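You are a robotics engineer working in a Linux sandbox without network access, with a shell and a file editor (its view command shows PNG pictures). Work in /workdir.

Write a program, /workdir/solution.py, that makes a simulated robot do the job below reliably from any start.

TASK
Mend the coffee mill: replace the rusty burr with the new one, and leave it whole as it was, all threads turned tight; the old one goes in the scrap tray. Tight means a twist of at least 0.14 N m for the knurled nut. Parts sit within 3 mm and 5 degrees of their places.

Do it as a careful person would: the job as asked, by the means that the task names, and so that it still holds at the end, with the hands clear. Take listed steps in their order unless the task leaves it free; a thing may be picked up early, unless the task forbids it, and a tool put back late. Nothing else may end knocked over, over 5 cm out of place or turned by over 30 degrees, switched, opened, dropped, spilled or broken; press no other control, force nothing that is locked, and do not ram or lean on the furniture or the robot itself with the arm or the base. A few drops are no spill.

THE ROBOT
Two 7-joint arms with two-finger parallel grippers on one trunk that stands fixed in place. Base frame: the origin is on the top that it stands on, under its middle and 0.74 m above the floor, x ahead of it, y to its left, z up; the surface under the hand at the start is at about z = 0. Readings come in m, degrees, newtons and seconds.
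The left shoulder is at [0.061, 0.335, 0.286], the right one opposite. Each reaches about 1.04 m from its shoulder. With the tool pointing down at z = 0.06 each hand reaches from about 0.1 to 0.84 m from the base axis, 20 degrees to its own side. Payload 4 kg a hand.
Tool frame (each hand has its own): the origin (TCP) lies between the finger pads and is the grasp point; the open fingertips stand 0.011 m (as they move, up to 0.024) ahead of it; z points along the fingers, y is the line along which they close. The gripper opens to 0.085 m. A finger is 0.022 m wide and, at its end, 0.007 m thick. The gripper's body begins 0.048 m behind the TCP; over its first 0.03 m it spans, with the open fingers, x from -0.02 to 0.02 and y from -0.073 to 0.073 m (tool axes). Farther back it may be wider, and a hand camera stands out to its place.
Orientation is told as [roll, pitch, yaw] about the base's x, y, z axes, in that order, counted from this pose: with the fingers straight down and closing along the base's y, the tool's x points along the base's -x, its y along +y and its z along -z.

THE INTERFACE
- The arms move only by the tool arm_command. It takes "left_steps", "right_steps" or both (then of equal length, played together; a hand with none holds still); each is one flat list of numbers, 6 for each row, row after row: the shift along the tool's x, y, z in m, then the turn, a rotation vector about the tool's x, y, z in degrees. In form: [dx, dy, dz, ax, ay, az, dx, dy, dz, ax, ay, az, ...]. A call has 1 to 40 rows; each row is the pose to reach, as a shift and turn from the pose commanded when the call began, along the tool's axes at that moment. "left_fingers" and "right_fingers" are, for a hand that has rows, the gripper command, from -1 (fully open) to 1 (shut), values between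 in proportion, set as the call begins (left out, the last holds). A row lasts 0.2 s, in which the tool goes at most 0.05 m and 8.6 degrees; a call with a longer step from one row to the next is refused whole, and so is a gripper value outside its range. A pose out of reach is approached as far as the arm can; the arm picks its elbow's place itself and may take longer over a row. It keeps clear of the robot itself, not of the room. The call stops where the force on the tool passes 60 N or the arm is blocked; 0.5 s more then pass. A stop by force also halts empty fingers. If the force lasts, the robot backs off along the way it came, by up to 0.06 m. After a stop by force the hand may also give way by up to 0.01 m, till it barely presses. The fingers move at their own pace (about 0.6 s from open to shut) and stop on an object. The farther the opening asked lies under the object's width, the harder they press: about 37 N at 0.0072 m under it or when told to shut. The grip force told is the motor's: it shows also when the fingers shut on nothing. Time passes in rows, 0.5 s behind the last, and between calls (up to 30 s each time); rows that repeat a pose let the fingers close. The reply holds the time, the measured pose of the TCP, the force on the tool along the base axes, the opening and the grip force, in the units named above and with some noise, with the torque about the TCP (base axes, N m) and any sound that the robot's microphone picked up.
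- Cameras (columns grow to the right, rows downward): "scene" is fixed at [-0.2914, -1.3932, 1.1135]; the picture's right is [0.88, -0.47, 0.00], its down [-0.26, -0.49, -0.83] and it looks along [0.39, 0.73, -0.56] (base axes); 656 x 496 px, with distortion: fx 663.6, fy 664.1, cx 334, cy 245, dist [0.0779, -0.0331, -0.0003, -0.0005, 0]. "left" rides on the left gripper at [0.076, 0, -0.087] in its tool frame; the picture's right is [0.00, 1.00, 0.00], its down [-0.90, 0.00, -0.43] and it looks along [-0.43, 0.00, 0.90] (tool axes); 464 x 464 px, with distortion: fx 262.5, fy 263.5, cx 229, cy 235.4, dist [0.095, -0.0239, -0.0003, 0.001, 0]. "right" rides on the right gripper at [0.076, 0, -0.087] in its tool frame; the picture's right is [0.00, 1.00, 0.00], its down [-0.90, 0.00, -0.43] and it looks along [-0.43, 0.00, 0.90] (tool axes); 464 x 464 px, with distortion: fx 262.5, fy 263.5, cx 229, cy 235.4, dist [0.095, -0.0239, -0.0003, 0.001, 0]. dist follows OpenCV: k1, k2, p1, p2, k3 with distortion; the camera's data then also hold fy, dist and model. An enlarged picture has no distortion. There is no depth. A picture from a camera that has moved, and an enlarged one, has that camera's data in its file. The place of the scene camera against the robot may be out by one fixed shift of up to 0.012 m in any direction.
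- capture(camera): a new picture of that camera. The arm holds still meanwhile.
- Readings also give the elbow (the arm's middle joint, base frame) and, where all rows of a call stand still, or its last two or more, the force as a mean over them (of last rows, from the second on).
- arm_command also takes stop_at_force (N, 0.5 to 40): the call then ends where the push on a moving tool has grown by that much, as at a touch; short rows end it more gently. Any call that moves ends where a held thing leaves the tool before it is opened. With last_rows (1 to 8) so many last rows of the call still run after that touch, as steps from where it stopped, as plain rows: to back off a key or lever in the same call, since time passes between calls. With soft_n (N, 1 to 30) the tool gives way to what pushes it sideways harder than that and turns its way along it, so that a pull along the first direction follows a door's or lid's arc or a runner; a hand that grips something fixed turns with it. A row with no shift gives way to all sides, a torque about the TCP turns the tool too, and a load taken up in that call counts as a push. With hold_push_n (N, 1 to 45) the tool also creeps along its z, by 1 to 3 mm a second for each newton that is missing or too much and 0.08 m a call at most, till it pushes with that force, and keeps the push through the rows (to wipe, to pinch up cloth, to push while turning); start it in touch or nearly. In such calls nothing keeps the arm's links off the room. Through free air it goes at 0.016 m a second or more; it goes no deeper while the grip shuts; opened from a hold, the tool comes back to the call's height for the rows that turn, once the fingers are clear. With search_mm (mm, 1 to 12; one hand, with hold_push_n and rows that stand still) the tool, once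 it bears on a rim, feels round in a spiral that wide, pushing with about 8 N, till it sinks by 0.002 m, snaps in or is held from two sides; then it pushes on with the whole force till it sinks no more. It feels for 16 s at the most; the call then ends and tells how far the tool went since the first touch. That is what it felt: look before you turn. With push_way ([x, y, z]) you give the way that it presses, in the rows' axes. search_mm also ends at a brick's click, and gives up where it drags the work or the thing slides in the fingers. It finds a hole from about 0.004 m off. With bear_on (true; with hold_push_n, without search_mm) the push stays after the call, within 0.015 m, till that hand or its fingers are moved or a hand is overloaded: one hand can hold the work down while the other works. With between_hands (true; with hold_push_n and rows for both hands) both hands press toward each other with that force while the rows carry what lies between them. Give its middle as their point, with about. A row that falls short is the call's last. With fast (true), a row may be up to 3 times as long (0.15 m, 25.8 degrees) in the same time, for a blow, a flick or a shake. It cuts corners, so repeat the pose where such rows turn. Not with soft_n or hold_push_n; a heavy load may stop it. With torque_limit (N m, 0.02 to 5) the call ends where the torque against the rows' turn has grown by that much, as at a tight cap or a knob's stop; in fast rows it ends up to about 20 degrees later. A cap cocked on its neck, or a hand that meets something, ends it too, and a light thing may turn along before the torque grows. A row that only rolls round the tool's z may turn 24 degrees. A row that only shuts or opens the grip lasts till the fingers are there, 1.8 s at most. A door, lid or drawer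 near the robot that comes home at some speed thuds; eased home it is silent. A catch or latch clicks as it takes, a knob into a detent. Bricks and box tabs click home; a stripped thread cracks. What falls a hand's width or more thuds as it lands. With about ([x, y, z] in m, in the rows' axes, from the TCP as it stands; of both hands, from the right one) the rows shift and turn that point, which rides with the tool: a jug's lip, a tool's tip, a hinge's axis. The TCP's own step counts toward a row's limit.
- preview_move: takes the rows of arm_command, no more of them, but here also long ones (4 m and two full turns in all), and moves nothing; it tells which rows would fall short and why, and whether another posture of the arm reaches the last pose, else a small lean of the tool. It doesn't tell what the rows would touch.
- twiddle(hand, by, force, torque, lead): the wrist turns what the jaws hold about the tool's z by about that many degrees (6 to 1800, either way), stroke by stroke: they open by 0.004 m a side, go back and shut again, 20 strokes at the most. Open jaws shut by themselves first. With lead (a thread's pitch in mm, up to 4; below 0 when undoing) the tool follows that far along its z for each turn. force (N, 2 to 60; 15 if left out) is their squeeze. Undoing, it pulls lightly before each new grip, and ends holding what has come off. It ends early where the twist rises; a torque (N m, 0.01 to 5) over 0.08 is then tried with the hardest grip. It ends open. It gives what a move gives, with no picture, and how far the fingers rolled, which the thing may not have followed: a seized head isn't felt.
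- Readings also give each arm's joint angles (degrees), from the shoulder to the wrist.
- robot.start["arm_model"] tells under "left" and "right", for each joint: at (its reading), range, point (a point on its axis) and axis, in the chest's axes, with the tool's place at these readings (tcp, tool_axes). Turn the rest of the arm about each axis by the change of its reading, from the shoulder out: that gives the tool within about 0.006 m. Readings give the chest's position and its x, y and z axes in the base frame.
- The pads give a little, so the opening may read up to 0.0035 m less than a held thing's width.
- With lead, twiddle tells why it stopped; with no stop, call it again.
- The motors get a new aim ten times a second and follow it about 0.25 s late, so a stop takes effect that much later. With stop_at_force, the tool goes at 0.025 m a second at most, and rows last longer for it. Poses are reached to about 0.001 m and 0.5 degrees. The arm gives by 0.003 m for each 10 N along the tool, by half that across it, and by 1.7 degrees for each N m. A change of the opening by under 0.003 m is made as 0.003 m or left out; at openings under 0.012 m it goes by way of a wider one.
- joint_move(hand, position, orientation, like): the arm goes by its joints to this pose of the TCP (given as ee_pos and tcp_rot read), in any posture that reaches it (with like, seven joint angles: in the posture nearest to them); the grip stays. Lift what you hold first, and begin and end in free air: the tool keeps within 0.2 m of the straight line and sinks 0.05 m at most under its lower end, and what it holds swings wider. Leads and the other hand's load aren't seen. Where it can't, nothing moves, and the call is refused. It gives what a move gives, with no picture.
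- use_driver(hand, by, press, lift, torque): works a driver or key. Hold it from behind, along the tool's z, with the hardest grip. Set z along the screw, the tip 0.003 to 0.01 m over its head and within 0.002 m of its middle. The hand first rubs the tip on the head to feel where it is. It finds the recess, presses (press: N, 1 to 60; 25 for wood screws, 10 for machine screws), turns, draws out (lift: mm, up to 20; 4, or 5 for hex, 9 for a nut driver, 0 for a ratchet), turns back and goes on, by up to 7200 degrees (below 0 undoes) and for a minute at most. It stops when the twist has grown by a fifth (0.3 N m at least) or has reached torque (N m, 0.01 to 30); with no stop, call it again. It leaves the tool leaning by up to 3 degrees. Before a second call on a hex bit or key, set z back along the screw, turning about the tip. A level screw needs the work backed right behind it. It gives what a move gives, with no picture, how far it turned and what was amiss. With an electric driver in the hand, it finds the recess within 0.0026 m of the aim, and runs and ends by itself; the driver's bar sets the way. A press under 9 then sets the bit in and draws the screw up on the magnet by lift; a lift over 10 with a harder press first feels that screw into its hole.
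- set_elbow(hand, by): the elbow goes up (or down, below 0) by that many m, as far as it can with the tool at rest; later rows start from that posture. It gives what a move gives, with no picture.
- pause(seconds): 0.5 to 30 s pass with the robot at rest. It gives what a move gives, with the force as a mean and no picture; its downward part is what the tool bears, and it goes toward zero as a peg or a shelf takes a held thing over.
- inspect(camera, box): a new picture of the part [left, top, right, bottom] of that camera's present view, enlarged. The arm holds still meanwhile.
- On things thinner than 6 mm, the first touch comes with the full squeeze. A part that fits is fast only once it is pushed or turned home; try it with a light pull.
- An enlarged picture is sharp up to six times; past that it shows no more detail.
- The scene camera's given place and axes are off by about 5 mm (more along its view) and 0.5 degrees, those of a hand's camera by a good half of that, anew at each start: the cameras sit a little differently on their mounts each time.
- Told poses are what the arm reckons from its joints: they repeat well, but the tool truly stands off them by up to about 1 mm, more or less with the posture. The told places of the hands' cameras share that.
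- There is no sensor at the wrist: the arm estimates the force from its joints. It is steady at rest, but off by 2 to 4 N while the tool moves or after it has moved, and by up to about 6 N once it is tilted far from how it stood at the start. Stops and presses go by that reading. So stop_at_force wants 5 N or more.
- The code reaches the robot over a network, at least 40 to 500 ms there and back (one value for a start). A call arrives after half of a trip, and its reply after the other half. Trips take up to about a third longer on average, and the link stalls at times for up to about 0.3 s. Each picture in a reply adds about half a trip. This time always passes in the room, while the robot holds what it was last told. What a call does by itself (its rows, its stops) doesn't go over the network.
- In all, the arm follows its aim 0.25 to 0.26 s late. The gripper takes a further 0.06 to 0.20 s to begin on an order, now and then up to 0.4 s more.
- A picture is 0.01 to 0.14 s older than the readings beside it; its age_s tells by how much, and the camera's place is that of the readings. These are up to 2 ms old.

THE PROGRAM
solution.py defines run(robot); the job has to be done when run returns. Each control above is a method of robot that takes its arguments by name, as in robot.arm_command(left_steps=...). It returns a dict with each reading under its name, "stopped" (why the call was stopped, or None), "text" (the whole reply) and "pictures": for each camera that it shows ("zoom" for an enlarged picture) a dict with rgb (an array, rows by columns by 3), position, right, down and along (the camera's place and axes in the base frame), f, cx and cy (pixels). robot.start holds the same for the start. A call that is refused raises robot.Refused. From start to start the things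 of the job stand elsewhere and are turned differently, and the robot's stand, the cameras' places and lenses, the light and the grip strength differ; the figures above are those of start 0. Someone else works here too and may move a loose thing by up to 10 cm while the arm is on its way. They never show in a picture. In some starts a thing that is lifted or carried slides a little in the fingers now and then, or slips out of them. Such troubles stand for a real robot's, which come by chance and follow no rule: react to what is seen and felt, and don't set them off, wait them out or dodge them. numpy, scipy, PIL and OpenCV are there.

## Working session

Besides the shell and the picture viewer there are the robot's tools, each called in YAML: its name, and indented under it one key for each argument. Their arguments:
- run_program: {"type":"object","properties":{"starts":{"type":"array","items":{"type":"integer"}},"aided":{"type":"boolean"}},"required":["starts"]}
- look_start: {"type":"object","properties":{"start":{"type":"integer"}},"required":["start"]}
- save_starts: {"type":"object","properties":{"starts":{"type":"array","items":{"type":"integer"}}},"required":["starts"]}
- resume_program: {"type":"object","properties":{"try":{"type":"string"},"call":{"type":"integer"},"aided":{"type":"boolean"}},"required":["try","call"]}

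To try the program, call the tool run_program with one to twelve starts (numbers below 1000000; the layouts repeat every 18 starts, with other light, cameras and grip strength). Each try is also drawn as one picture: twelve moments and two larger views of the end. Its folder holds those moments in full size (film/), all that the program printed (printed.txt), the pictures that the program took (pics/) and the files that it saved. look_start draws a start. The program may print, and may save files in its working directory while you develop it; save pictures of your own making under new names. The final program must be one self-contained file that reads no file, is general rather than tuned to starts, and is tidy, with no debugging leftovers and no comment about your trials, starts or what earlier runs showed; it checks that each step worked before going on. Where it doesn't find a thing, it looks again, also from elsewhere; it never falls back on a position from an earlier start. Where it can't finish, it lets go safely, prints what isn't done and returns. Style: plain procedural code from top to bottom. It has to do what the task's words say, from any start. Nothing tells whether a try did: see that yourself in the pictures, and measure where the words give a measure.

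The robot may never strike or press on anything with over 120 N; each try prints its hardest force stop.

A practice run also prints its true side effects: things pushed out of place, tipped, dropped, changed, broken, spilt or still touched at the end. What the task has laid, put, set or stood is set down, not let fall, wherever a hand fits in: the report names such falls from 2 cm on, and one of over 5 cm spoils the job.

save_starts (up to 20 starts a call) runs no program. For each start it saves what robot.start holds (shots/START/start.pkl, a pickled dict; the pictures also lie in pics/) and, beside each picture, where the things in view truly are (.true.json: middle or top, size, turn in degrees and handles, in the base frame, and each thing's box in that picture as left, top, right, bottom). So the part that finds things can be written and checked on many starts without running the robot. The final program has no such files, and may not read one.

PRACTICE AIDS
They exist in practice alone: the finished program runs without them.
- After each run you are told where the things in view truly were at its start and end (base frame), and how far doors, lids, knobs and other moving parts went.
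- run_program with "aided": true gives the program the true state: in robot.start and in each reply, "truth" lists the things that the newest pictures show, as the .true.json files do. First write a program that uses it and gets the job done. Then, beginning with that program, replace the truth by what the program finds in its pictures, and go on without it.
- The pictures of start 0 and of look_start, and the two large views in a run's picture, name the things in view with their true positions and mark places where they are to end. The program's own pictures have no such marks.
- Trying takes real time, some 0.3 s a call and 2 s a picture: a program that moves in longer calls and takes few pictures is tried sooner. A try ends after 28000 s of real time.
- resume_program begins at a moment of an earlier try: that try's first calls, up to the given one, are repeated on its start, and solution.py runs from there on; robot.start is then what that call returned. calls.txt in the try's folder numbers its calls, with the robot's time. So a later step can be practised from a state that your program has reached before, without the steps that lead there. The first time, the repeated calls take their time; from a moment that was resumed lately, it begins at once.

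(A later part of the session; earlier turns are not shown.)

```bash
cd /workdir && cat src/e_room.py src/f_look.py
```

```text
# ---------------------------------------------------------------- the room on the table

CHART_MIDDLE, CHART_REACH, CHART_CELL = np.array([0.35, 0.0, 0.0]), 0.8, 0.01
CHART = level_grid(CHART_MIDDLE, CHART_REACH, CHART_CELL, 0)
CHART_LEVELS = np.arange(0, 0.33, 0.02)
TRUNK = [(-0.02, 0, 0.045, 0.8), (0.015, 0, 0.05, 0.15)]        # x, y, radius and top
HAND_BALLS = np.array(                                           # x, y, z and radius, in the tool's frame
    [(0, side * y, z, radius) for y, z, radius in ((0.024, 0.012, 0.012), (0.03, -0.016, 0.018), (0.045, -0.055, 0.027))
     for side in (-1, 1)]
    + [(0.068, y, -0.1, 0.032) for y in (-0.025, 0.025)]
    + [(0, 0, z, 0.048) for z in (-0.1, -0.15, -0.2, -0.25)] + [(0, 0, -WRIST_TO_TCP, 0.065)])
FINGER_BALLS = 4


def past_the_fingers(view):
    """Mask of the part of a plain picture that the open fingers leave free."""
    mask = np.zeros(view.rgb.shape[:2], np.float32)
    mask[3:275, 3:-3] = mask[275:430, 150:310] = 1
    return mask


def chart_room(job):
    """Chart where the table is bare, and how far each cell above it is from clutter. A cell counts as free air
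    if the table shows through it or, allowing for things that lean, through those below it.
    The job's own things are left out."""
    masks = [bare_table(view) * past_the_fingers(view) for view in job.overviews]
    free = np.stack([np.max([sampled(mask, pixels(view, CHART + z * UP))
                             for view, mask in zip(job.overviews, masks)], 0) for z in CHART_LEVELS], -1) > 0.5
    for name, thing in job.things.items():
        free[apart(CHART, thing[0]) < KINDS[name].radius + 0.015] = True
    job.bare = free[..., 0].copy()
    for level in range(1, len(CHART_LEVELS)):
        free[..., level] |= ndimage.minimum_filter(free[..., level - 1], 3 if level % 4 == 2 else 1)
    free = np.pad(free, ((0, 0), (0, 0), (0, 8)), constant_values=True)
    job.gaps = ndimage.distance_transform_edt(free, sampling=(CHART_CELL, CHART_CELL, CHART_LEVELS[1])) - CHART_CELL / 2


def charted(chart, points):
    """What a flat or a solid chart holds at these points."""
    index = (points - CHART[0, 0]) / (CHART_CELL, CHART_CELL, CHART_LEVELS[1])
    return ndimage.map_coordinates(chart, np.moveaxis(index, -1, 0)[:chart.ndim], order=1, mode="nearest")


def columns(job, ignored):
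    """The job's things as upright cylinders: x, y, radius and top."""
    return [(*(thing[0] + thing[1] @ (x, y, 0))[:2], radius, thing[0][2] + top)
            for name, thing in job.things.items() if name not in ignored
            for x, y, radius, top in job.kinds[name].columns]


def table_room(job, ignored):
    """Chart of how far each cell of the table is from anything that stands on it, and from its edge."""
    room = (ndimage.distance_transform_edt(job.bare) - ndimage.distance_transform_edt(~job.bare)) * CHART_CELL
    for x, y, radius, _ in columns(job, ignored):
        room = np.minimum(room, apart(CHART, np.array([x, y, 0])) - radius)
    return room


def loose_parts(job, name):
    """The other parts that are known to be somewhere on the table."""
    return [other for other in RESTS if other in job.things and other not in {name, job.held} | job.mounted
            and job.kinds[other] is not LOST]


def is_vacant(job, name, place):
    """Whether a thing can be at a place: not amid the clutter, and not where the mill or another part is,
    though the tray may be under a part and the crank may lie across one."""
    others = [] if name in ("tray", "crank") else loose_parts(job, name)
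    return (all(length(job.things[other][0] - place) > 0.02 for other in others)
            and (name == "mill" or length(job.things["mill"][0] - place) > 0.065)
            and (job.gaps is None or charted(table_room(job, job.things), place[None])[0] > -0.02))


def brink(job):
    """Chart of how close each cell is to the table's edge: 1 at the edge, falling to 0 within."""
    top = ndimage.binary_opening(job.bare, iterations=3).astype(np.uint8)
    cv2.fillConvexPoly(top, cv2.convexHull(cv2.findNonZero(top)), 1)
    return np.exp(-ndimage.distance_transform_edt(top, sampling=CHART_CELL) / 0.1)


def clearance(job, hand, tool, ignored, load=()):
    """The least gap between the hand or arm and anything around; load adds the balls of a held part."""
    elbow, wrist = arm_points(hand, *tool)
    balls = [(tool[0] + tool[1] @ ball[:3], ball[3]) for ball in [*HAND_BALLS, *load]]
    balls += [(middle, 0.05) for middle in np.linspace(wrist, elbow, 5)[1:]]
    balls += [(elbow + share * (SHOULDER[hand] - elbow), 0.05) for share in (0.2, 0.4, 0.6)]
    middles, radii = np.stack([middle for middle, _ in balls], -2), np.array([radius for _, radius in balls])
    gaps = np.full(middles.shape[:-1], np.inf) if job.gaps is None else charted(job.gaps, middles)
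    gaps[..., :FINGER_BALLS] += 0.015       # the chart errs on the safe side by about so much
    body = slice(FINGER_BALLS, len(HAND_BALLS))
    gaps[..., body] = np.minimum(gaps[..., body], middles[..., body, 2])
    robot = TRUNK + [(*SHOULDER[arm][:2], 0.06, 0.35 if arm == hand else 0.8) for arm in HANDS]
    for x, y, radius, top in robot + columns(job, ignored):
        beside = np.hypot(middles[..., 0] - x, middles[..., 1] - y) - radius
        gaps = np.minimum(gaps, np.hypot(np.maximum(beside, 0), np.maximum(middles[..., 2] - top, 0)))
    return (gaps - radii).min(-1)


def ease(job, hand, tool, lift=0.0, ignored=()):
    """Rates a pose, and the way up from it, by the margin (m) that it leaves; EASY at best, below 0 it won't do."""
    twist = np.abs(wrist_turn(hand, *tool) - 180)
    margin = np.min([-overreach(hand, *tool), -overreach(hand, *raised(tool, lift)), 0.001 * (145 - twist),
                     clearance(job, hand, tool, ignored)], 0)
    return np.minimum(margin, EASY) - 2e-5 * twist


# ---------------------------------------------------------------- choosing hands, grips, places and ways

SPINS = np.arange(0, 360, 10)
CARRY_HEIGHT, WAY_CELL = 0.04, 0.025


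def clear_height(place):
    """How far a part has to rise from a place to be in free air."""
    return max(SPINDLE_TOP + 0.025 - place[2], 0.0) if place[2] > 0.1 else CARRY_HEIGHT


def ease_with(job, hand, name, thing, grip):
    """Rates holding a part at poses that are either all on the spindle or all elsewhere."""
    place = thing[0].reshape(-1, 3)[0]
    on_spindle = apart(place, job.things["mill"][0]) < 0.006
    ignored = {name, "mill"} | job.mounted if on_spindle else {name}
    return ease(job, hand, joined(thing, grip), clear_height(place), ignored)


def awkwardness(tool, former):
    """A little for a tool that leans, and for one that has to turn far from a former pose."""
    return 4e-6 * tilt_of(tool) ** 2 + 4e-5 * angle_between(tool, former)


def best_grip(job, name, targets=None):
    """The margin, the hand and its pose in the part's frame that best suit both where the part is
    and one of the poses to which it may go. Grips like those that have failed are shunned."""
    grips, options = job.kinds[name].grips, []
    tools = joined(job.things[name], grips)
    shunned = sum(0.015 * (angle_between(tools, tool) < 25) * (length(tools[0] - tool[0]) < 0.02)
                  for tool in job.failed_grips)
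    for hand in HANDS:
        here = ease_with(job, hand, name, job.things[name], grips)
        there, awkward = np.full((1, len(here)), EASY), awkwardness(tools, tools)
        if targets:
            ends = targets[0][..., None, :], targets[1][:, None]
            there = ease_with(job, hand, name, ends, grips)
            awkward = awkward + awkwardness(joined(ends, grips), tools)
        margin = np.minimum(here, there)
        rating = margin + 0.1 * np.maximum(here, there) - awkward - shunned - 0.012 * (hand != job.hand)
        end, index = np.unravel_index(rating.argmax(), rating.shape)
        options.append((rating[end, index], margin[end, index], hand, (grips[0][index], grips[1][index])))
    return max(options, key=lambda option: option[0])[1:]


def turns_of(thing, symmetry):
    """A pose at all its turns by multiples of symmetry."""
    return stacked([spun(thing, spin) for spin in SPINS[SPINS % max(symmetry, 1) == 0]])


def best_of(job, targets, cost=0.0):
    """The margin and the pose, of several, that is easiest to reach with the held part."""
    margin = ease_with(job, job.hand, job.held, targets, job.grip)
    cost = cost + awkwardness(joined(targets, job.grip), pose(job, job.hand))
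    index = np.argmax(margin - cost - 0.5 * (margin < 0))
    return margin[index], (targets[0][index], targets[1][index])


def parking_places(job, name, near, every=1):
    """Poses for a part on the bare table, away from all else and close to a place, with what each costs;
    every thins them out."""
    kind = job.kinds[name]
    spare = (table_room(job, {name}) - kind.radius)[::2, ::2].ravel()
    spots = CHART[::2, ::2].reshape(-1, 3)
    reach = apart(spots, SHOULDER[job.hand])
    seen = ndimage.distance_transform_edt(sampled(bare_table(job.glance), pixels(job.glance, CHART)) > 0.5, CHART_CELL)
    risk = 0.1 * brink(job) + 0.04 * (seen < kind.radius + 0.01)
    cost = (0.2 * apart(spots, near) - np.minimum(spare, 0.06) + risk[::2, ::2].ravel()) / 3
    chosen = [index for index in np.argsort(cost) if spare[index] > 0.015 and 0.27 < reach[index] < 0.7][:150]
    if not chosen:
        raise Unfinished(f"there is no free place for the {name}")
    index, spin = (grid.ravel()[::every] for grid in np.meshgrid(chosen, SPINS[::2]))
    return upright(spots[index] - kind.middle * heading(spin), spin), cost[index]


def low_way(job, goal):
    """Poses that take the held part to a tool pose: low, over the bare table, and clear of everything.
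    None if there is no such way."""
    hand, start = job.hand, pose(job, job.hand)
    outline = placed(job.kinds[job.held].hull, inverse(job.grip))[:, :3]
    hang = max(-(outline @ start[1][2]).min(), -(outline @ goal[1][2]).min())
    low, high = np.minimum(start[0], goal[0]) - 0.3, np.maximum(start[0], goal[0]) + 0.3
    low[2], high[2] = CARRY_HEIGHT + hang, 0.36 + hang
    grid = np.meshgrid(*[np.arange(*limits, WAY_CELL) for limits in zip(low, high)])
    places = np.vstack([start[0], goal[0], np.stack(grid, -1).reshape(-1, 3)])
    share = length(places - start[0]) / (length(places - start[0]) + length(places - goal[0]) + 1e-9)
    first, last = coordinates(hand, start), coordinates(hand, goal)
    rows = np.c_[places, first[3:] + np.outer(share, (last - first)[3:])]
    tools = tool_at(rows)
    load = [np.r_[point, 0.003] for point in thinned(outline)]
    margin = np.minimum(clearance(job, hand, tools, {job.held}, load), EASY - 2 * overreach(hand, *tools))
    exposure = charted(1 + 3 * np.exp(-np.maximum(table_room(job, {job.held}), 0) / 0.05) + 30 * brink(job), places)
    cost = 0.05 + np.abs(places[:, 2] - hang) * exposure + 0.1 * (np.maximum(EASY - margin, 0) / 0.01) ** 3
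    one, other = spatial.cKDTree(places).query_pairs(1.8 * WAY_CELL, output_type="ndarray").T
    links = (length(places[one] - places[other]) + 1e-6) * (cost[one] + cost[other])
    graph = sparse.csr_matrix((links, (one, other)), shape=(len(places),) * 2)
    way, following = [0], dijkstra(graph, directed=False, indices=1, return_predecessors=True)[1]
    while way[-1] > 1 or len(way) == 1:
        way.append(following[way[-1]])
    if way[-1] != 1 or margin[way].min() < min(0.01, *margin[:2]) - 0.004:
        return None
    smooth = ndimage.gaussian_filter1d(rows[way], 0.7, axis=0, mode="nearest")
    stations = [start] + [tool_at(row) for row in smooth[1:-1]] + [goal]
    return [tool for pair in zip(stations, stations[1:]) for tool in path_between(hand, *pair)]


def viewpoints(job, hand, place):
    """Poses from which the hand's camera looks down on a place from different sides, the best first."""
    tools = []
    for turn in (180, 90, 270):
        yaw = azimuth(hand, place) + turn
        spot = at(place, LOOK_Z) + 0.045 * heading(yaw)
        spot -= max(apart(spot, SHOULDER[hand]) - 0.85, 0) * heading(azimuth(hand, spot))
        spot += max(0.15 - apart(spot, ORIGIN), 0) * at(spot, 0) / apart(spot, ORIGIN)
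        tools.append((spot, eased(hand, spot, tool_axes(yaw))))
    return [tool for tool in tools if ease(job, hand, tool) > -0.01]

# ---------------------------------------------------------------- looking

SURVEY = ((30, 0.33, 0.50, 10), (18, 0.60, 0.48, 35), (-25, 0.55, 0.48, 30), (-75, 0.42, 0.48, 20))
ON_THE_LEVEL = (0.02, 0.02, 1e-4, 0.02, 0.02, 10)
FOUND, SURE, PLAIN = 0.42, 0.5, 0.62        # shares of a shape's edges that show in a picture


def survey_pose(hand, bearing, reach, z, lean):
    """The bearing is told for the right arm, from its shoulder; the left arm mirrors it."""
    bearing *= 1 if hand == "right" else -1
    return at(SHOULDER[hand] + reach * heading(bearing), z), tool_axes(bearing + 180, lean * heading(bearing - 90))


def snapshot(job, hand):
    view = view_of(job.robot.capture(camera=hand)["pictures"][hand], job.eyes[hand].mount)
    view.hand, view.tool = hand, pose(job, hand)
    return view


def close_up(job, hand, shape, thing, margin):
    """An enlarged picture of a shape at a pose and of a margin (m) around it, brightened if it is dark."""
    eye, tool = job.eyes[hand], pose(job, hand)
    points = placed(shape, joined(inverse(tool), thing))[:, :3]
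    spots, size = pixels(eye, points), len(eye.rgb) - 1
    low, high = np.clip(spots.min(0), 0, size), np.clip(spots.max(0), 0, size)
    half = (high - low).max() / 2 + margin * eye.focal[0] / np.linalg.norm(points.mean(0) - eye.position)
    half = int(np.clip(half, size / 11, size / 2))
    x, y = (int(value) for value in np.clip((low + high) / 2, half, size - half))
    reply = job.robot.inspect(camera=hand, box=[x - half, y - half, x + half, y + half])
    view = view_of(reply["pictures"]["zoom"], eye.mount)
    view.rgb = view.rgb * np.clip(100 / (float(np.percentile(view.rgb, 70)) + 1), 1, 2.5).astype(np.float32)
    return view


def in_sight(job, hand, shape, thing):
    """Those edges of a shape at a pose that neither the fingers nor the held part hide from the hand's camera."""
    eye, half = job.eyes[hand], job.reply[hand + "_opening"] / 2
    finger = np.array([(x, y, z) for x in (-0.012, 0.012) for y, z in
                       ((half, FINGERTIP), (half + 0.009, FINGERTIP), (half, -0.05), (half + 0.05, -0.05))])
    blocks = [finger, finger * (1, -1, 1)]
    if job.held:
        blocks.append(placed(job.kinds[job.held].hull, inverse(job.grip))[:, :3])
    spots = pixels(eye, placed(shape, joined(inverse(pose(job, hand)), thing))[:, :3])
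    return shape[np.all([spatial.Delaunay(pixels(eye, block)).find_simplex(spots) < 0 for block in blocks], 0)]


def closer_look(job, hand, name, guess):
    """The pose of a thing that stands within a centimetre of a guess, and the share of its edges that show."""
    shape, kind = shape_of(job, name), job.kinds[name]
    view, fits = close_up(job, hand, shape, guess, 0.012), [(guess, 0.0)]
    others = matches(view, shape, kind.symmetry, guess[0], 0.01, 0.0008, 2) if is_upright(job, name) else []
    for start in [guess] + others:
        edges = in_sight(job, hand, shape, start)
        if len(edges) > len(shape) / 4:
            fits.append(fitted([view], edges, start, ON_THE_LEVEL, (0.002, 0.001)))
    thing, share = max(fits, key=lambda fit: fit[1])
    return turned_least(job, name, kind, (at(thing[0], guess[0][2]), thing[1])), share


def sight(job, hand, name, enough=FOUND):
    """Look for a thing from where the hand is: first at its last known place, then all around that."""
    last = job.things[name]
    thing, share = closer_look(job, hand, name, last)
    if share < PLAIN and name not in job.mounted and is_upright(job, name):
        for guess in matches(snapshot(job, hand), shape_of(job, name), KINDS[name].symmetry, last[0], 0.14, 0.002, 4):
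            if share < PLAIN and is_vacant(job, name, guess[0]):
                thing, share = max((thing, share), closer_look(job, hand, name, guess), key=lambda fit: fit[1])
    if share > enough:
        note_pose(job, name, thing)
    return share > enough


def find(job, name):
    """See a thing with the hand at work, from other sides if need be. Returns whether it stood as was thought."""
    hand, before = job.hand, job.things[name]
    steady = name not in job.mounted or find(job, "mill")
    if not sight(job, hand, name):
        steady = False
        for tool in viewpoints(job, hand, job.things[name][0]):
            travel(job, hand, *tool, height=LOOK_Z)
            if sight(job, hand, name):
                break
        else:
            raise Lost(name)
    after = job.things[name]
    return steady and apart(before[0], after[0]) < 0.012 and abs(wrapped(yaw_of(after) - yaw_of(before))) < 12


def height_of(job, name, guess):
    """The height of the foot of a thing that stands on the mill's axis."""
    shape = KINDS[name].edges
    view = close_up(job, job.hand, shape, guess, 0.012)
    fits = [fitted([view], shape, raised(guess, shift), (5e-5, 5e-5, 0.02, 0.02, 0.02, 1), (0.002, 0.001))
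            for shift in (-0.008, -0.004, 0, 0.004, 0.008)]
    return max(fits, key=lambda fit: fit[1])[0][0][2]


def calibrate(job, hand):
    """Fit the mill's pose together with the camera's mount to views from several sides. Returns whether that worked."""
    shape, views = shape_of(job, "mill"), []
    tools = viewpoints(job, hand, job.things["mill"][0])
    for tool in tools:
        travel(job, hand, *tool, height=LOOK_Z if views else TRAVEL_Z)
        views.append(snapshot(job, hand))
        job.overviews.append(views[-1])
        if len(views) == 1:
            mill = matches(views[0], shape, 90, job.things["mill"][0], 0.14, 0.003, 1)[0]
        views.append(close_up(job, hand, shape, mill, 0.008))
    if not views:
        return False
    mill, share = fitted(views, shape, mill, ON_THE_LEVEL, (0.008, 0.004, 0.002, 0.001), [0.003] * 3 + [0.4] * 3)
    if share > FOUND:
        note_pose(job, "mill", turned_least(job, "mill", MILL, (at(mill[0], 0), mill[1])))
    if share > SURE:
        job.eyes[hand].mount = views[0].mount
        job.calibrated.add(hand)
    return share > SURE


def stand_back(job):
    travel(job, job.hand, *survey_pose(job.hand, *SURVEY[-1]))


def take_turn(job, hand):
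    """Make this the hand at work: the other one goes aside, and this one's camera gets calibrated."""
    if job.hand not in (None, hand):
        stand_back(job)
    job.hand = hand
    for _ in range(2):
        if hand not in job.calibrated:
            calibrate(job, hand)


def best_hand(job, places):
    """The hand that has these places most at arm's length; the one at work is preferred."""
    return min(HANDS, key=lambda hand: max(abs(apart(place, SHOULDER[hand]) - 0.48) for place in places)
               - 0.2 * (hand == job.hand))


def likely_places(views, name):
    """Where the mill (brass amid copper), the tray (red) or the new burr (thin, standing alone) may be, best first."""
    cell, scores = 0.005, []
    cells = level_grid(CHART_MIDDLE, CHART_REACH, cell, 0)
    distance = np.hypot(*np.mgrid[-23:24, -23:24]) * cell

    def seen(view, mask, z, shift=0.0):
        return sampled(mask * past_the_fingers(view), pixels(view, cells + z * UP + shift))

    def spread(chart, inner, outer):
        band = ((distance >= inner) & (distance <= outer)).astype(np.float32)
        return cv2.filter2D(chart, -1, band / band.sum())

    for view in views:
        bare, (greenness, redness) = bare_table(view), tints(view)
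        red = np.clip(4 * redness - 1, 0, 1)
        if name == "mill":
            brass = np.clip((2 * greenness + redness - 0.35) / 0.3, 0, 1) * ((redness > -0.05) & (redness < 0.42))
            scores.append(spread(seen(view, red, 0.172), 0.02, 0.046) * spread(seen(view, brass, 0.207), 0, 0.012))
        elif name == "tray":
            scores.append(spread(seen(view, red, 0.028), 0, 0.05) * spread(seen(view, bare, 0.02), 0.085, 0.11))
        else:
            away = cells - at(view.position, 0)
            away /= np.linalg.norm(away, axis=-1, keepdims=True) + 1e-9
            around = [(z, sign * gap * np.cross(away, UP)) for z, gap in ((0, 0.04), (0.04, 0.036), (0.08, 0.028))
                      for sign in (-1, 1)] + [(0.085, 0.026 * away), (0, -0.04 * away)]
            scores.append(np.mean([seen(view, 1 - bare, z) for z in (0.01, 0.03, 0.05, 0.07)], 0)
                          * np.mean([seen(view, bare, z, shift) for z, shift in around], 0) ** 2)
    score = blurred(np.sort(scores, 0)[-3:].mean(0), 1.0)
    peaks = (score == ndimage.maximum_filter(score, 15)) & (score > 0.005)
    places = cells[peaks][np.argsort(-score[peaks])]
    return [place for place in places if min(apart(place, SHOULDER[hand]) for hand in HANDS) < 0.92]


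def survey(job, sway):
    """Pictures of the whole table from both hands, which end aside."""
    views = [snapshot(job, hand) for hand in HANDS]
    for bearing, reach, z, lean in SURVEY:
        for hand in HANDS:
            travel(job, hand, *survey_pose(hand, bearing + sway, reach, z, lean))
            views.append(snapshot(job, hand))
    return views


def identify(job, name, place):
    """Go and see whether a thing is at a likely place."""
    job.things[name] = upright(place, 0)
    take_turn(job, best_hand(job, [place]))
    if name == "mill":
        seen = job.hand in job.calibrated
    else:
        tools = viewpoints(job, job.hand, place)
        if tools:
            travel(job, job.hand, *tools[0])
            job.overviews.append(snapshot(job, job.hand))
        seen = bool(tools) and sight(job, job.hand, name, SURE)
    if not seen:
        del job.things[name]
    return seen


def find_things(job):
    """Find the mill, the new burr and the tray, and chart what else stands on the table."""
    for sway in (0, -12):
        views = survey(job, sway)
        job.overviews += views
        guesses = {name: likely_places(views, name)[:count]
                   for name, count in (("mill", 3), ("new burr", 10), ("tray", 5))}
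        job.hand = best_hand(job, [CHART_MIDDLE] + [places[0] for places in guesses.values() if places])
        for name, places in guesses.items():
            if name not in job.things and not any(identify(job, name, place) for place in places):
                break
            if name == "mill":
                note_parts(job)
        else:
            return chart_room(job)
    raise Unfinished(f"the {name} was not found")


def note_parts(job):
    """See which way the crank points, and keep the poses of the parts on the mill."""
    mill, arm, view = job.things["mill"], CRANK.edges[-32:], snapshot(job, job.hand)
    crank = matches(view, arm, 360, at(mill[0], CRANK.seat), 0, 0.0015, 1)[0]
    crank = fitted([view], arm, crank, ON_THE_LEVEL, (0.002, 0.0015))[0]
    job.crank_turn = yaw_of(crank) - yaw_of(mill)
    job.things.update({name: seat_of(job, name) for name in job.mounted})
```

```bash
cd /workdir && cat src/g_steps.py src/k_job.py
```

```text
# ---------------------------------------------------------------- taking and placing

FINGER_PLAY = 0.018


def set_fingers(job, gap):
    play(job, job.hand, [pose(job, job.hand)], gap=gap)


def squeeze(job, name):
    """Grip as hard as the fingers can. Returns whether they then read the part's width."""
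    set_fingers(job, 0.0)
    return abs(opening(job) - job.kinds[name].width) < 0.003


def rise(job, height, step=0.02, **options):
    return move(job, job.hand, *raised(pose(job, job.hand), height), step=step, **options)


def lower(job, tool, step=0.005):
    """Gently down to a pose, unless the hand is held up twice at one height. Returns the height that is left."""
    for _ in range(TRIES):
        before = pose(job, job.hand)[0][2]
        if not move(job, job.hand, *tool, step=step, stop_at_force=8) or before - pose(job, job.hand)[0][2] < 0.002:
            break
    return pose(job, job.hand)[0][2] - tool[0][2]


def reach_for(job, name):
    """Bring the open fingers close to a part, looking on the way. Returns False if it has moved."""
    hand = job.hand
    travel(job, hand, *above(hand, joined(job.things[name], job.grip)))
    job.glance = snapshot(job, hand)
    if not find(job, name):
        return False
    move(job, hand, *backed(joined(job.things[name], job.grip), 0.08), gap=job.kinds[name].width + FINGER_PLAY, rest=1)
    return not is_upright(job, name) or find(job, name)


def draw_back(job, width):
    """Open the fingers round a part so wide, and draw them off it."""
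    set_fingers(job, width + FINGER_PLAY)
    move(job, job.hand, *backed(pose(job, job.hand), 0.075), step=0.02)


def grasp(job, name, targets=None):
    """Close the fingers on a part where it stands, so that it can go to one of the targets."""
    for _ in range(TRIES):
        margin, hand, job.grip = best_grip(job, name, targets)
        if margin < TIGHTEST:
            break
        take_turn(job, hand)
        if not reach_for(job, name):
            continue
        tool = joined(job.things[name], job.grip)
        move(job, hand, *backed(tool, 0.045))
        if lower(job, tool) < 0.003 and squeeze(job, name):
            job.held = name
            return
        draw_back(job, job.kinds[name].width)
        job.failed_grips.append(tool)
        if not is_upright(job, name):
            break
    raise Lost(name)


def hold_fit(view, kind, grip):
    """The pose of a held part against where it should be, and the share of its edges found; it may have slid."""
    slack = (0.003, 0.003, 0.003, 3, 3, 3 if kind.symmetry else 0.01)
    starts = [upright(side * grip[1][:, 0] - drop * UP, 0)
              for drop in (0, 0.003, 0.006, 0.01) for side in (0, -0.003, 0.003)]
    fits = [fitted([view], kind.edges, start, slack, (0.002, 0.0012, 0.0008)) for start in starts]
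    return max(fits, key=lambda fit: fit[1] - 10 * length(fit[0][0]))


def check_hold(job):
    """See how the part sits in the fingers now. Returns whether it is still held about as it was taken."""
    if not is_upright(job, job.held):
        return True
    kind, expected = job.kinds[job.held], held_pose(job)
    view = seen_from(expected, close_up(job, job.hand, kind.edges, expected, 0.008))
    thing, share = hold_fit(view, kind, job.grip)
    if share > FOUND and (length(thing[0]) > 0.0025 or tilt_of(thing) > 4):
        job.grip = joined(inverse(thing), job.grip)
    return share > FOUND


def lift(job):
    """Draw the held part straight up into free air, and farther if it has slid down in the fingers."""
    place = job.things[job.held][0]
    rise(job, clear_height(place), step=0.01)
    job.mounted.discard(job.held)
    job.done.discard(job.held)
    sag = 0.02 if not check_hold(job) else place[2] + clear_height(place) - held_pose(job)[0][2]
    if sag > 0.003:
        rise(job, sag)


def carry(job, thing):
    """Bring the held part to a pose. Returns whether it got there."""
    place, axes = joined(thing, job.grip)
    goal = place, eased(job.hand, place, axes)
    way = low_way(job, goal)
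    stopped = play(job, job.hand, way) if way else go_over(job, job.hand, *goal, TRAVEL_Z)
    return has_arrived(job, job.hand, place, stopped)


def carry_to_table(job, poses, cost, height=CARRY_HEIGHT):
    """Bring the held part above the best of some poses on the table that it gets to, and return that pose."""
    for _ in range(TRIES):
        margin, target = best_of(job, poses, cost)
        if margin < -0.005:
            break
        if carry(job, raised(target, height)):
            return target
        cost = cost + (apart(poses[0], target[0]) < 0.08)
    raise Unfinished(f"there is no free place for the {job.held}")


def release(job, height):
    """Let go of the held part, whose foot is at that height."""
    name, thing = job.held, held_pose(job)
    job.things[name], job.held = upright(at(thing[0], height), yaw_of(thing)), None
    draw_back(job, job.kinds[name].width)


def set_down(job, target):
    """Stand the held part at a pose below the hand, and see that it stands. Returns False if it is held up."""
    name = job.held
    check_hold(job)
    move(job, job.hand, *joined(raised(target, 0.015), job.grip), step=0.02)
    if lower(job, joined(raised(target, -0.003), job.grip), step=0.003) > 0.014:
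        rise(job, CARRY_HEIGHT)
        return False
    release(job, target[0][2])
    find(job, name)
    return True


def park(job):
    """Stand the held part on the bare table near the mill."""
    for _ in range(TRIES):
        target = carry_to_table(job, *parking_places(job, job.held, job.things["mill"][0]))
        if set_down(job, target):
            return
        job.bare &= apart(CHART, target[0]) > 0.05
    raise Unfinished(f"the {job.held} could not be set down")


def take_off(job, name):
    """Take a part from where it is and stand it aside."""
    if name == "nut" and name in job.mounted:
        undo_nut(job)
    else:
        grasp(job, name)
    lift(job)
    park(job)
    job.kinds[name] = KINDS[name]


def slide_home(job, tool):
    """Lower the held part to a tool pose, feeling round wherever it catches."""
    for _ in range(3):
        if lower(job, raised(tool, -0.001), step=0.004) < 0.003:
            break
        here = pose(job, job.hand)
        play(job, job.hand, [here] * 3, hold_push_n=8, search_mm=3, push_way=(-here[1][2]).tolist())
        tool = at(pose(job, job.hand)[0], tool[0][2]), tool[1]


def put_on(job, symmetry, home):
    """Set the held part on the mill, with its foot at the height home. Returns whether that worked;
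    a part that is held askew or does not go on is stood on the table, to be taken anew."""
    name, kind, misses = job.held, KINDS[job.held], 0
    for _ in range(TRIES):
        seat = best_of(job, turns_of(seat_of(job, name), symmetry))[1]
        if not (carry(job, raised(seat, SPINDLE_TOP + 0.045 - kind.seat)) and find(job, "mill")):
            continue
        if misses > 1 or not (check_hold(job) or check_hold(job)):
            break
        seat = best_of(job, turns_of(seat_of(job, name), symmetry))[1]
        if name == "crank":
            seat = spun(seat, wrapped(yaw_of(job.things["new burr"]) - yaw_of(seat), 90))
        tool = joined((at(seat[0], home), seat[1]), job.grip)
        move(job, job.hand, *raised(tool, SPINDLE_TOP + 0.006 - home), step=0.02, rest=1)
        slide_home(job, tool)
        check_hold(job)
        if held_pose(job)[0][2] < home + 0.003:
            job.mounted.add(name)
            return True
        rise(job, clear_height(held_pose(job)[0]), step=0.01)
        misses += 1
    park(job)
    return False


# ---------------------------------------------------------------- the nut

STROKE, ROLL_STEP = 220, 13
NUT_GRIP = 0.002 + FINGERTIP
TWIST_DOUBT = 0.07      # how far a twist that is reckoned from the joints may be out


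def roll(job, angle, wait=0, **options):
    """Turn the hand about its own axis alone; an angle above 0 is counterclockwise from above."""
    tool = pose(job, job.hand)
    angles = np.linspace(0, angle, int(abs(angle) / ROLL_STEP) + 2)[1:]
    return play(job, job.hand, [tool] * wait + [spun(tool, -part) for part in angles], **options)


def take_nut(job, turn):
    """Grip the nut on the spindle anew, with the wrist turned from its middle."""
    roll(job, 180 + turn - wrist_turn(job.hand, *pose(job, job.hand)), wait=3, gap=NUT.width + 0.012)
    axis = at(job.things["mill"][0], NUT.seat + THREAD_PITCH * np.clip(job.nut_turns, 0, THREAD_TURNS) + NUT_GRIP)
    move(job, job.hand, axis, tool_axes(azimuth(job.hand, axis) + 180 + turn))
    if not squeeze(job, "nut"):
        raise Lost("nut")


def stroke(job, angle, **options):
    """One stroke on the nut; an angle above 0 undoes it. Counts the turns that the nut is from its seat."""
    take_nut(job, -angle / 2)
    before = wrist_turn(job.hand, *pose(job, job.hand))
    stopped = roll(job, angle, **options)
    job.nut_turns += (wrist_turn(job.hand, *pose(job, job.hand)) - before) / 360
    return stopped


def crest_twist(job):
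    """Turn the nut on in small steps; once it is home the pads ride over its corners. Returns the twist that takes."""
    take_nut(job, 30)
    twists, phases = [], []
    for _ in range(20):
        roll(job, -3)
        twists.append(job.reply[job.hand + "_wrist_torque"][2])
        phases.append(NUT_CORNERS * np.radians(yaw_of(pose(job, job.hand))))
    waves = np.column_stack([np.ones(len(phases)), np.cos(phases), np.sin(phases)])
    mean, *wave = np.linalg.lstsq(waves, twists, rcond=None)[0]
    return mean + length(wave)


def undo_nut(job):
    """Unscrew the nut; ends holding it just clear of the spindle."""
    grasp(job, "nut")
    for spare in (0.4, 1.6, 2.8, 4.0):
        job.held = None
        while job.nut_turns < THREAD_TURNS + spare:
            if stroke(job, STROKE):
                raise Unfinished("the nut does not turn")
        job.held, job.things["nut"], start = "nut", held_pose(job), pose(job, job.hand)
        rise(job, 0.007, step=0.002, rest=2)
        pull = -job.reply[job.hand + "_contact_force"][2]
        check_hold(job)
        if pull < 7 and held_pose(job)[0][2] > SPINDLE_TOP - 0.001:
            return
        lower(job, start, step=0.002)
    raise Unfinished("the nut does not come off")


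def do_up_nut(job):
    """Screw the nut down its thread and tight. Returns the twist that it took."""
    job.held, job.nut_turns = None, min(job.nut_turns, THREAD_TURNS)
    for _ in range(24):
        if job.nut_turns > THREAD_TURNS - 1.5:
            stopped = stroke(job, -STROKE, hold_push_n=5)
        else:
            stopped = stroke(job, -STROKE, **({"torque_limit": 0.2} if job.nut_turns < 1.5 else {}))
        if (stopped or job.nut_turns < 0) and crest_twist(job) > TIGHT + TWIST_DOUBT:
            twist = crest_twist(job)
            if twist > TIGHT + TWIST_DOUBT:
                job.nut_turns, job.things["nut"] = 0.0, seat_of(job, "nut")
                draw_back(job, NUT.width)
                return twist
    raise Unfinished("the nut did not get tight")


# ---------------------------------------------------------------- the job

CRANK_PLAY = 1.5        # the nut takes the crank along by about so many degrees as it gets tight


def tray_places(job):
    """Poses for the rusty burr in the middle of the tray."""
    places, axes = turns_of(raised(job.things["tray"], TRAY_FLOOR), 0)
    return places - job.kinds["rusty burr"].middle * axes[..., 0], axes


def is_in_tray(job):
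    return np.all(np.abs(joined(inverse(job.things["tray"]), job.things["rusty burr"])[0]) < (0.055, 0.047, 0.01))


def scrap_rusty_burr(job):
    """Set the rusty burr down in the tray; one that has fallen in is set down anew if the fingers can get at it."""
    if not is_in_tray(job) or best_grip(job, "rusty burr")[0] > -0.005:
        grasp(job, "rusty burr", tray_places(job))
        lift(job)
        for _ in range(TRIES):
            arrived = carry(job, raised(best_of(job, tray_places(job))[1], CARRY_HEIGHT))
            if arrived and find(job, "tray") and set_down(job, best_of(job, tray_places(job))[1]):
                break
        else:
            raise Unfinished("the rusty burr does not go into the tray")
    if is_in_tray(job):
        job.done.add("rusty burr")


def is_seated(job, name):
    """Look whether a part sits in its place on the mill."""
    find(job, name)
    thing = job.things[name]
    return apart(thing[0], job.things["mill"][0]) < 0.003 and height_of(job, name, thing) < KINDS[name].seat + 0.003


def point_crank(job):
    """Turn the crank, and the burr with it, to where it pointed before."""
    for _ in range(3):
        error = wrapped(yaw_of(seat_of(job, "crank")) + CRANK_PLAY - yaw_of(job.things["crank"]))
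        if abs(error) < 1.5:
            break
        grasp(job, "crank", turns_of(seat_of(job, "crank"), 360))
        roll(job, error)
        release(job, CRANK.seat)
        find(job, "crank")


def put_back(job, name):
    """One try at bringing a part into its place on the mill."""
    symmetry = 90 if name == "new burr" else 360
    if name == "crank" and name not in job.mounted:
        take_turn(job, best_hand(job, [job.things["mill"][0]]))
        travel(job, job.hand, *viewpoints(job, job.hand, job.things["mill"][0])[0], height=LOOK_Z)
        find(job, "new burr")
    grasp(job, name, turns_of(seat_of(job, name), symmetry))
    lift(job)
    if put_on(job, symmetry, KINDS[name].seat):
        release(job, KINDS[name].seat)
        if is_seated(job, name):
            if name == "crank":
                point_crank(job)
            job.done.add(name)


def put_back_nut(job):
    """One try at setting the nut on its thread and turning it tight."""
    grasp(job, "nut", turns_of(seat_of(job, "nut"), 0))
    if "nut" not in job.mounted or job.nut_turns >= THREAD_TURNS:
        lift(job)
        if not put_on(job, 0, NUT.seat + THREAD_PITCH * THREAD_TURNS):
            return
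        job.nut_turns = THREAD_TURNS
    job.twist = do_up_nut(job)
    job.done.add("nut")


def check_mill(job):
    """See that the nut is down and that the hopper has stayed in its place, and take the hand away."""
    for name in ("nut", "hopper"):
        if not any(is_seated(job, name) for _ in range(3)):
            raise Unfinished(f"the {name} does not sit in its place")
    stand_back(job)
    job.done.add("mill")


def steps_left(job):
    """What is still to do, in order: the words for each step, its function, and the part that this takes."""
    parts = ("new burr", "hopper", "crank", "nut")
    steps = [("find the things", find_things)] if job.gaps is None else []
    steps += [(f"find the {name} again", find_again, name)
              for name in ("rusty burr", *parts) if job.kinds[name] is LOST]
    steps += [(f"stand the {name} up", turn_over, name)
              for name in parts if any(job.kinds[name] is rest for rest in RESTS[name])]
    steps += [(f"get the {name} out of its corner", take_off, name)
              for name in parts if job.kinds[name] is CORNERED.get(name)]
    if "rusty burr" in job.mounted:
        steps += [(f"take off the {name}", take_off, name) for name in parts[::-1] if name in job.mounted]
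    ends = [("rusty burr", "put the rusty burr in the scrap tray", scrap_rusty_burr)]
    ends += [(name, f"put on the {name}", put_back, name) for name in parts[:-1]]
    ends += [("nut", "put on the nut and turn it tight", put_back_nut), ("mill", "check the mill", check_mill)]
    return steps + [step for name, *step in ends if name not in job.done]


def new_job(robot):
    job = SimpleNamespace(robot=robot, reply=robot.start, hand=None, held=None, grip=None, gaps=None, things={},
                          kinds=dict(KINDS), mounted={"nut", "crank", "hopper", "rusty burr"}, done=set(),
                          nut_turns=0.0, tried=set(), failed_grips=[], calibrated=set(), eyes={}, overviews=[])
    for hand in HANDS:
        job.eyes[hand] = seen_from(pose(job, hand), view_of(robot.start["pictures"][hand], np.zeros(6)))
    return job


def do_step(job, step, *arguments):
    """Do a step; a part that gets lost on the way is noted, to be found again first."""
    try:
        step(job, *arguments)
    except Lost as loss:
        name = str(loss)
        if job.held or name not in RESTS:
            raise Unfinished(f"the {name} is not to be seen") from loss
        print(f"The {name} is not in the fingers; looking for it.")
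        note_loss(job, name, job.things[name][0])
        job.tried.clear()
        draw_back(job, opening(job))


def let_go(job):
    """Set down whatever the hand holds, and take the hand away."""
    try:
        if job.held and job.held not in job.mounted:
            do_step(job, park)
        if job.hand:
            job.held = None
            draw_back(job, opening(job))
            stand_back(job)
    except Exception as trouble:
        print(f"The hand stays where it is: {trouble}.")


def run(robot):
    job, begun, setbacks = new_job(robot), Counter(), 0
    while steps_left(job) and setbacks < SETBACKS and not job.held:
        words, *step = steps_left(job)[0]
        begun[words] += 1
        try:
            if begun[words] > 2 * TRIES:
                raise Unfinished("all tries have failed")
            do_step(job, *step)
        except Exception as trouble:
            print(f"Could not {words}: {trouble}.")
            setbacks += 1
            let_go(job)
    if steps_left(job):
        print(f"Not done: {'; '.join(step[0] for step in steps_left(job))}.")
    else:
        print(f"The mill is mended; its nut took a twist of {job.twist:.2f} N m.")
```

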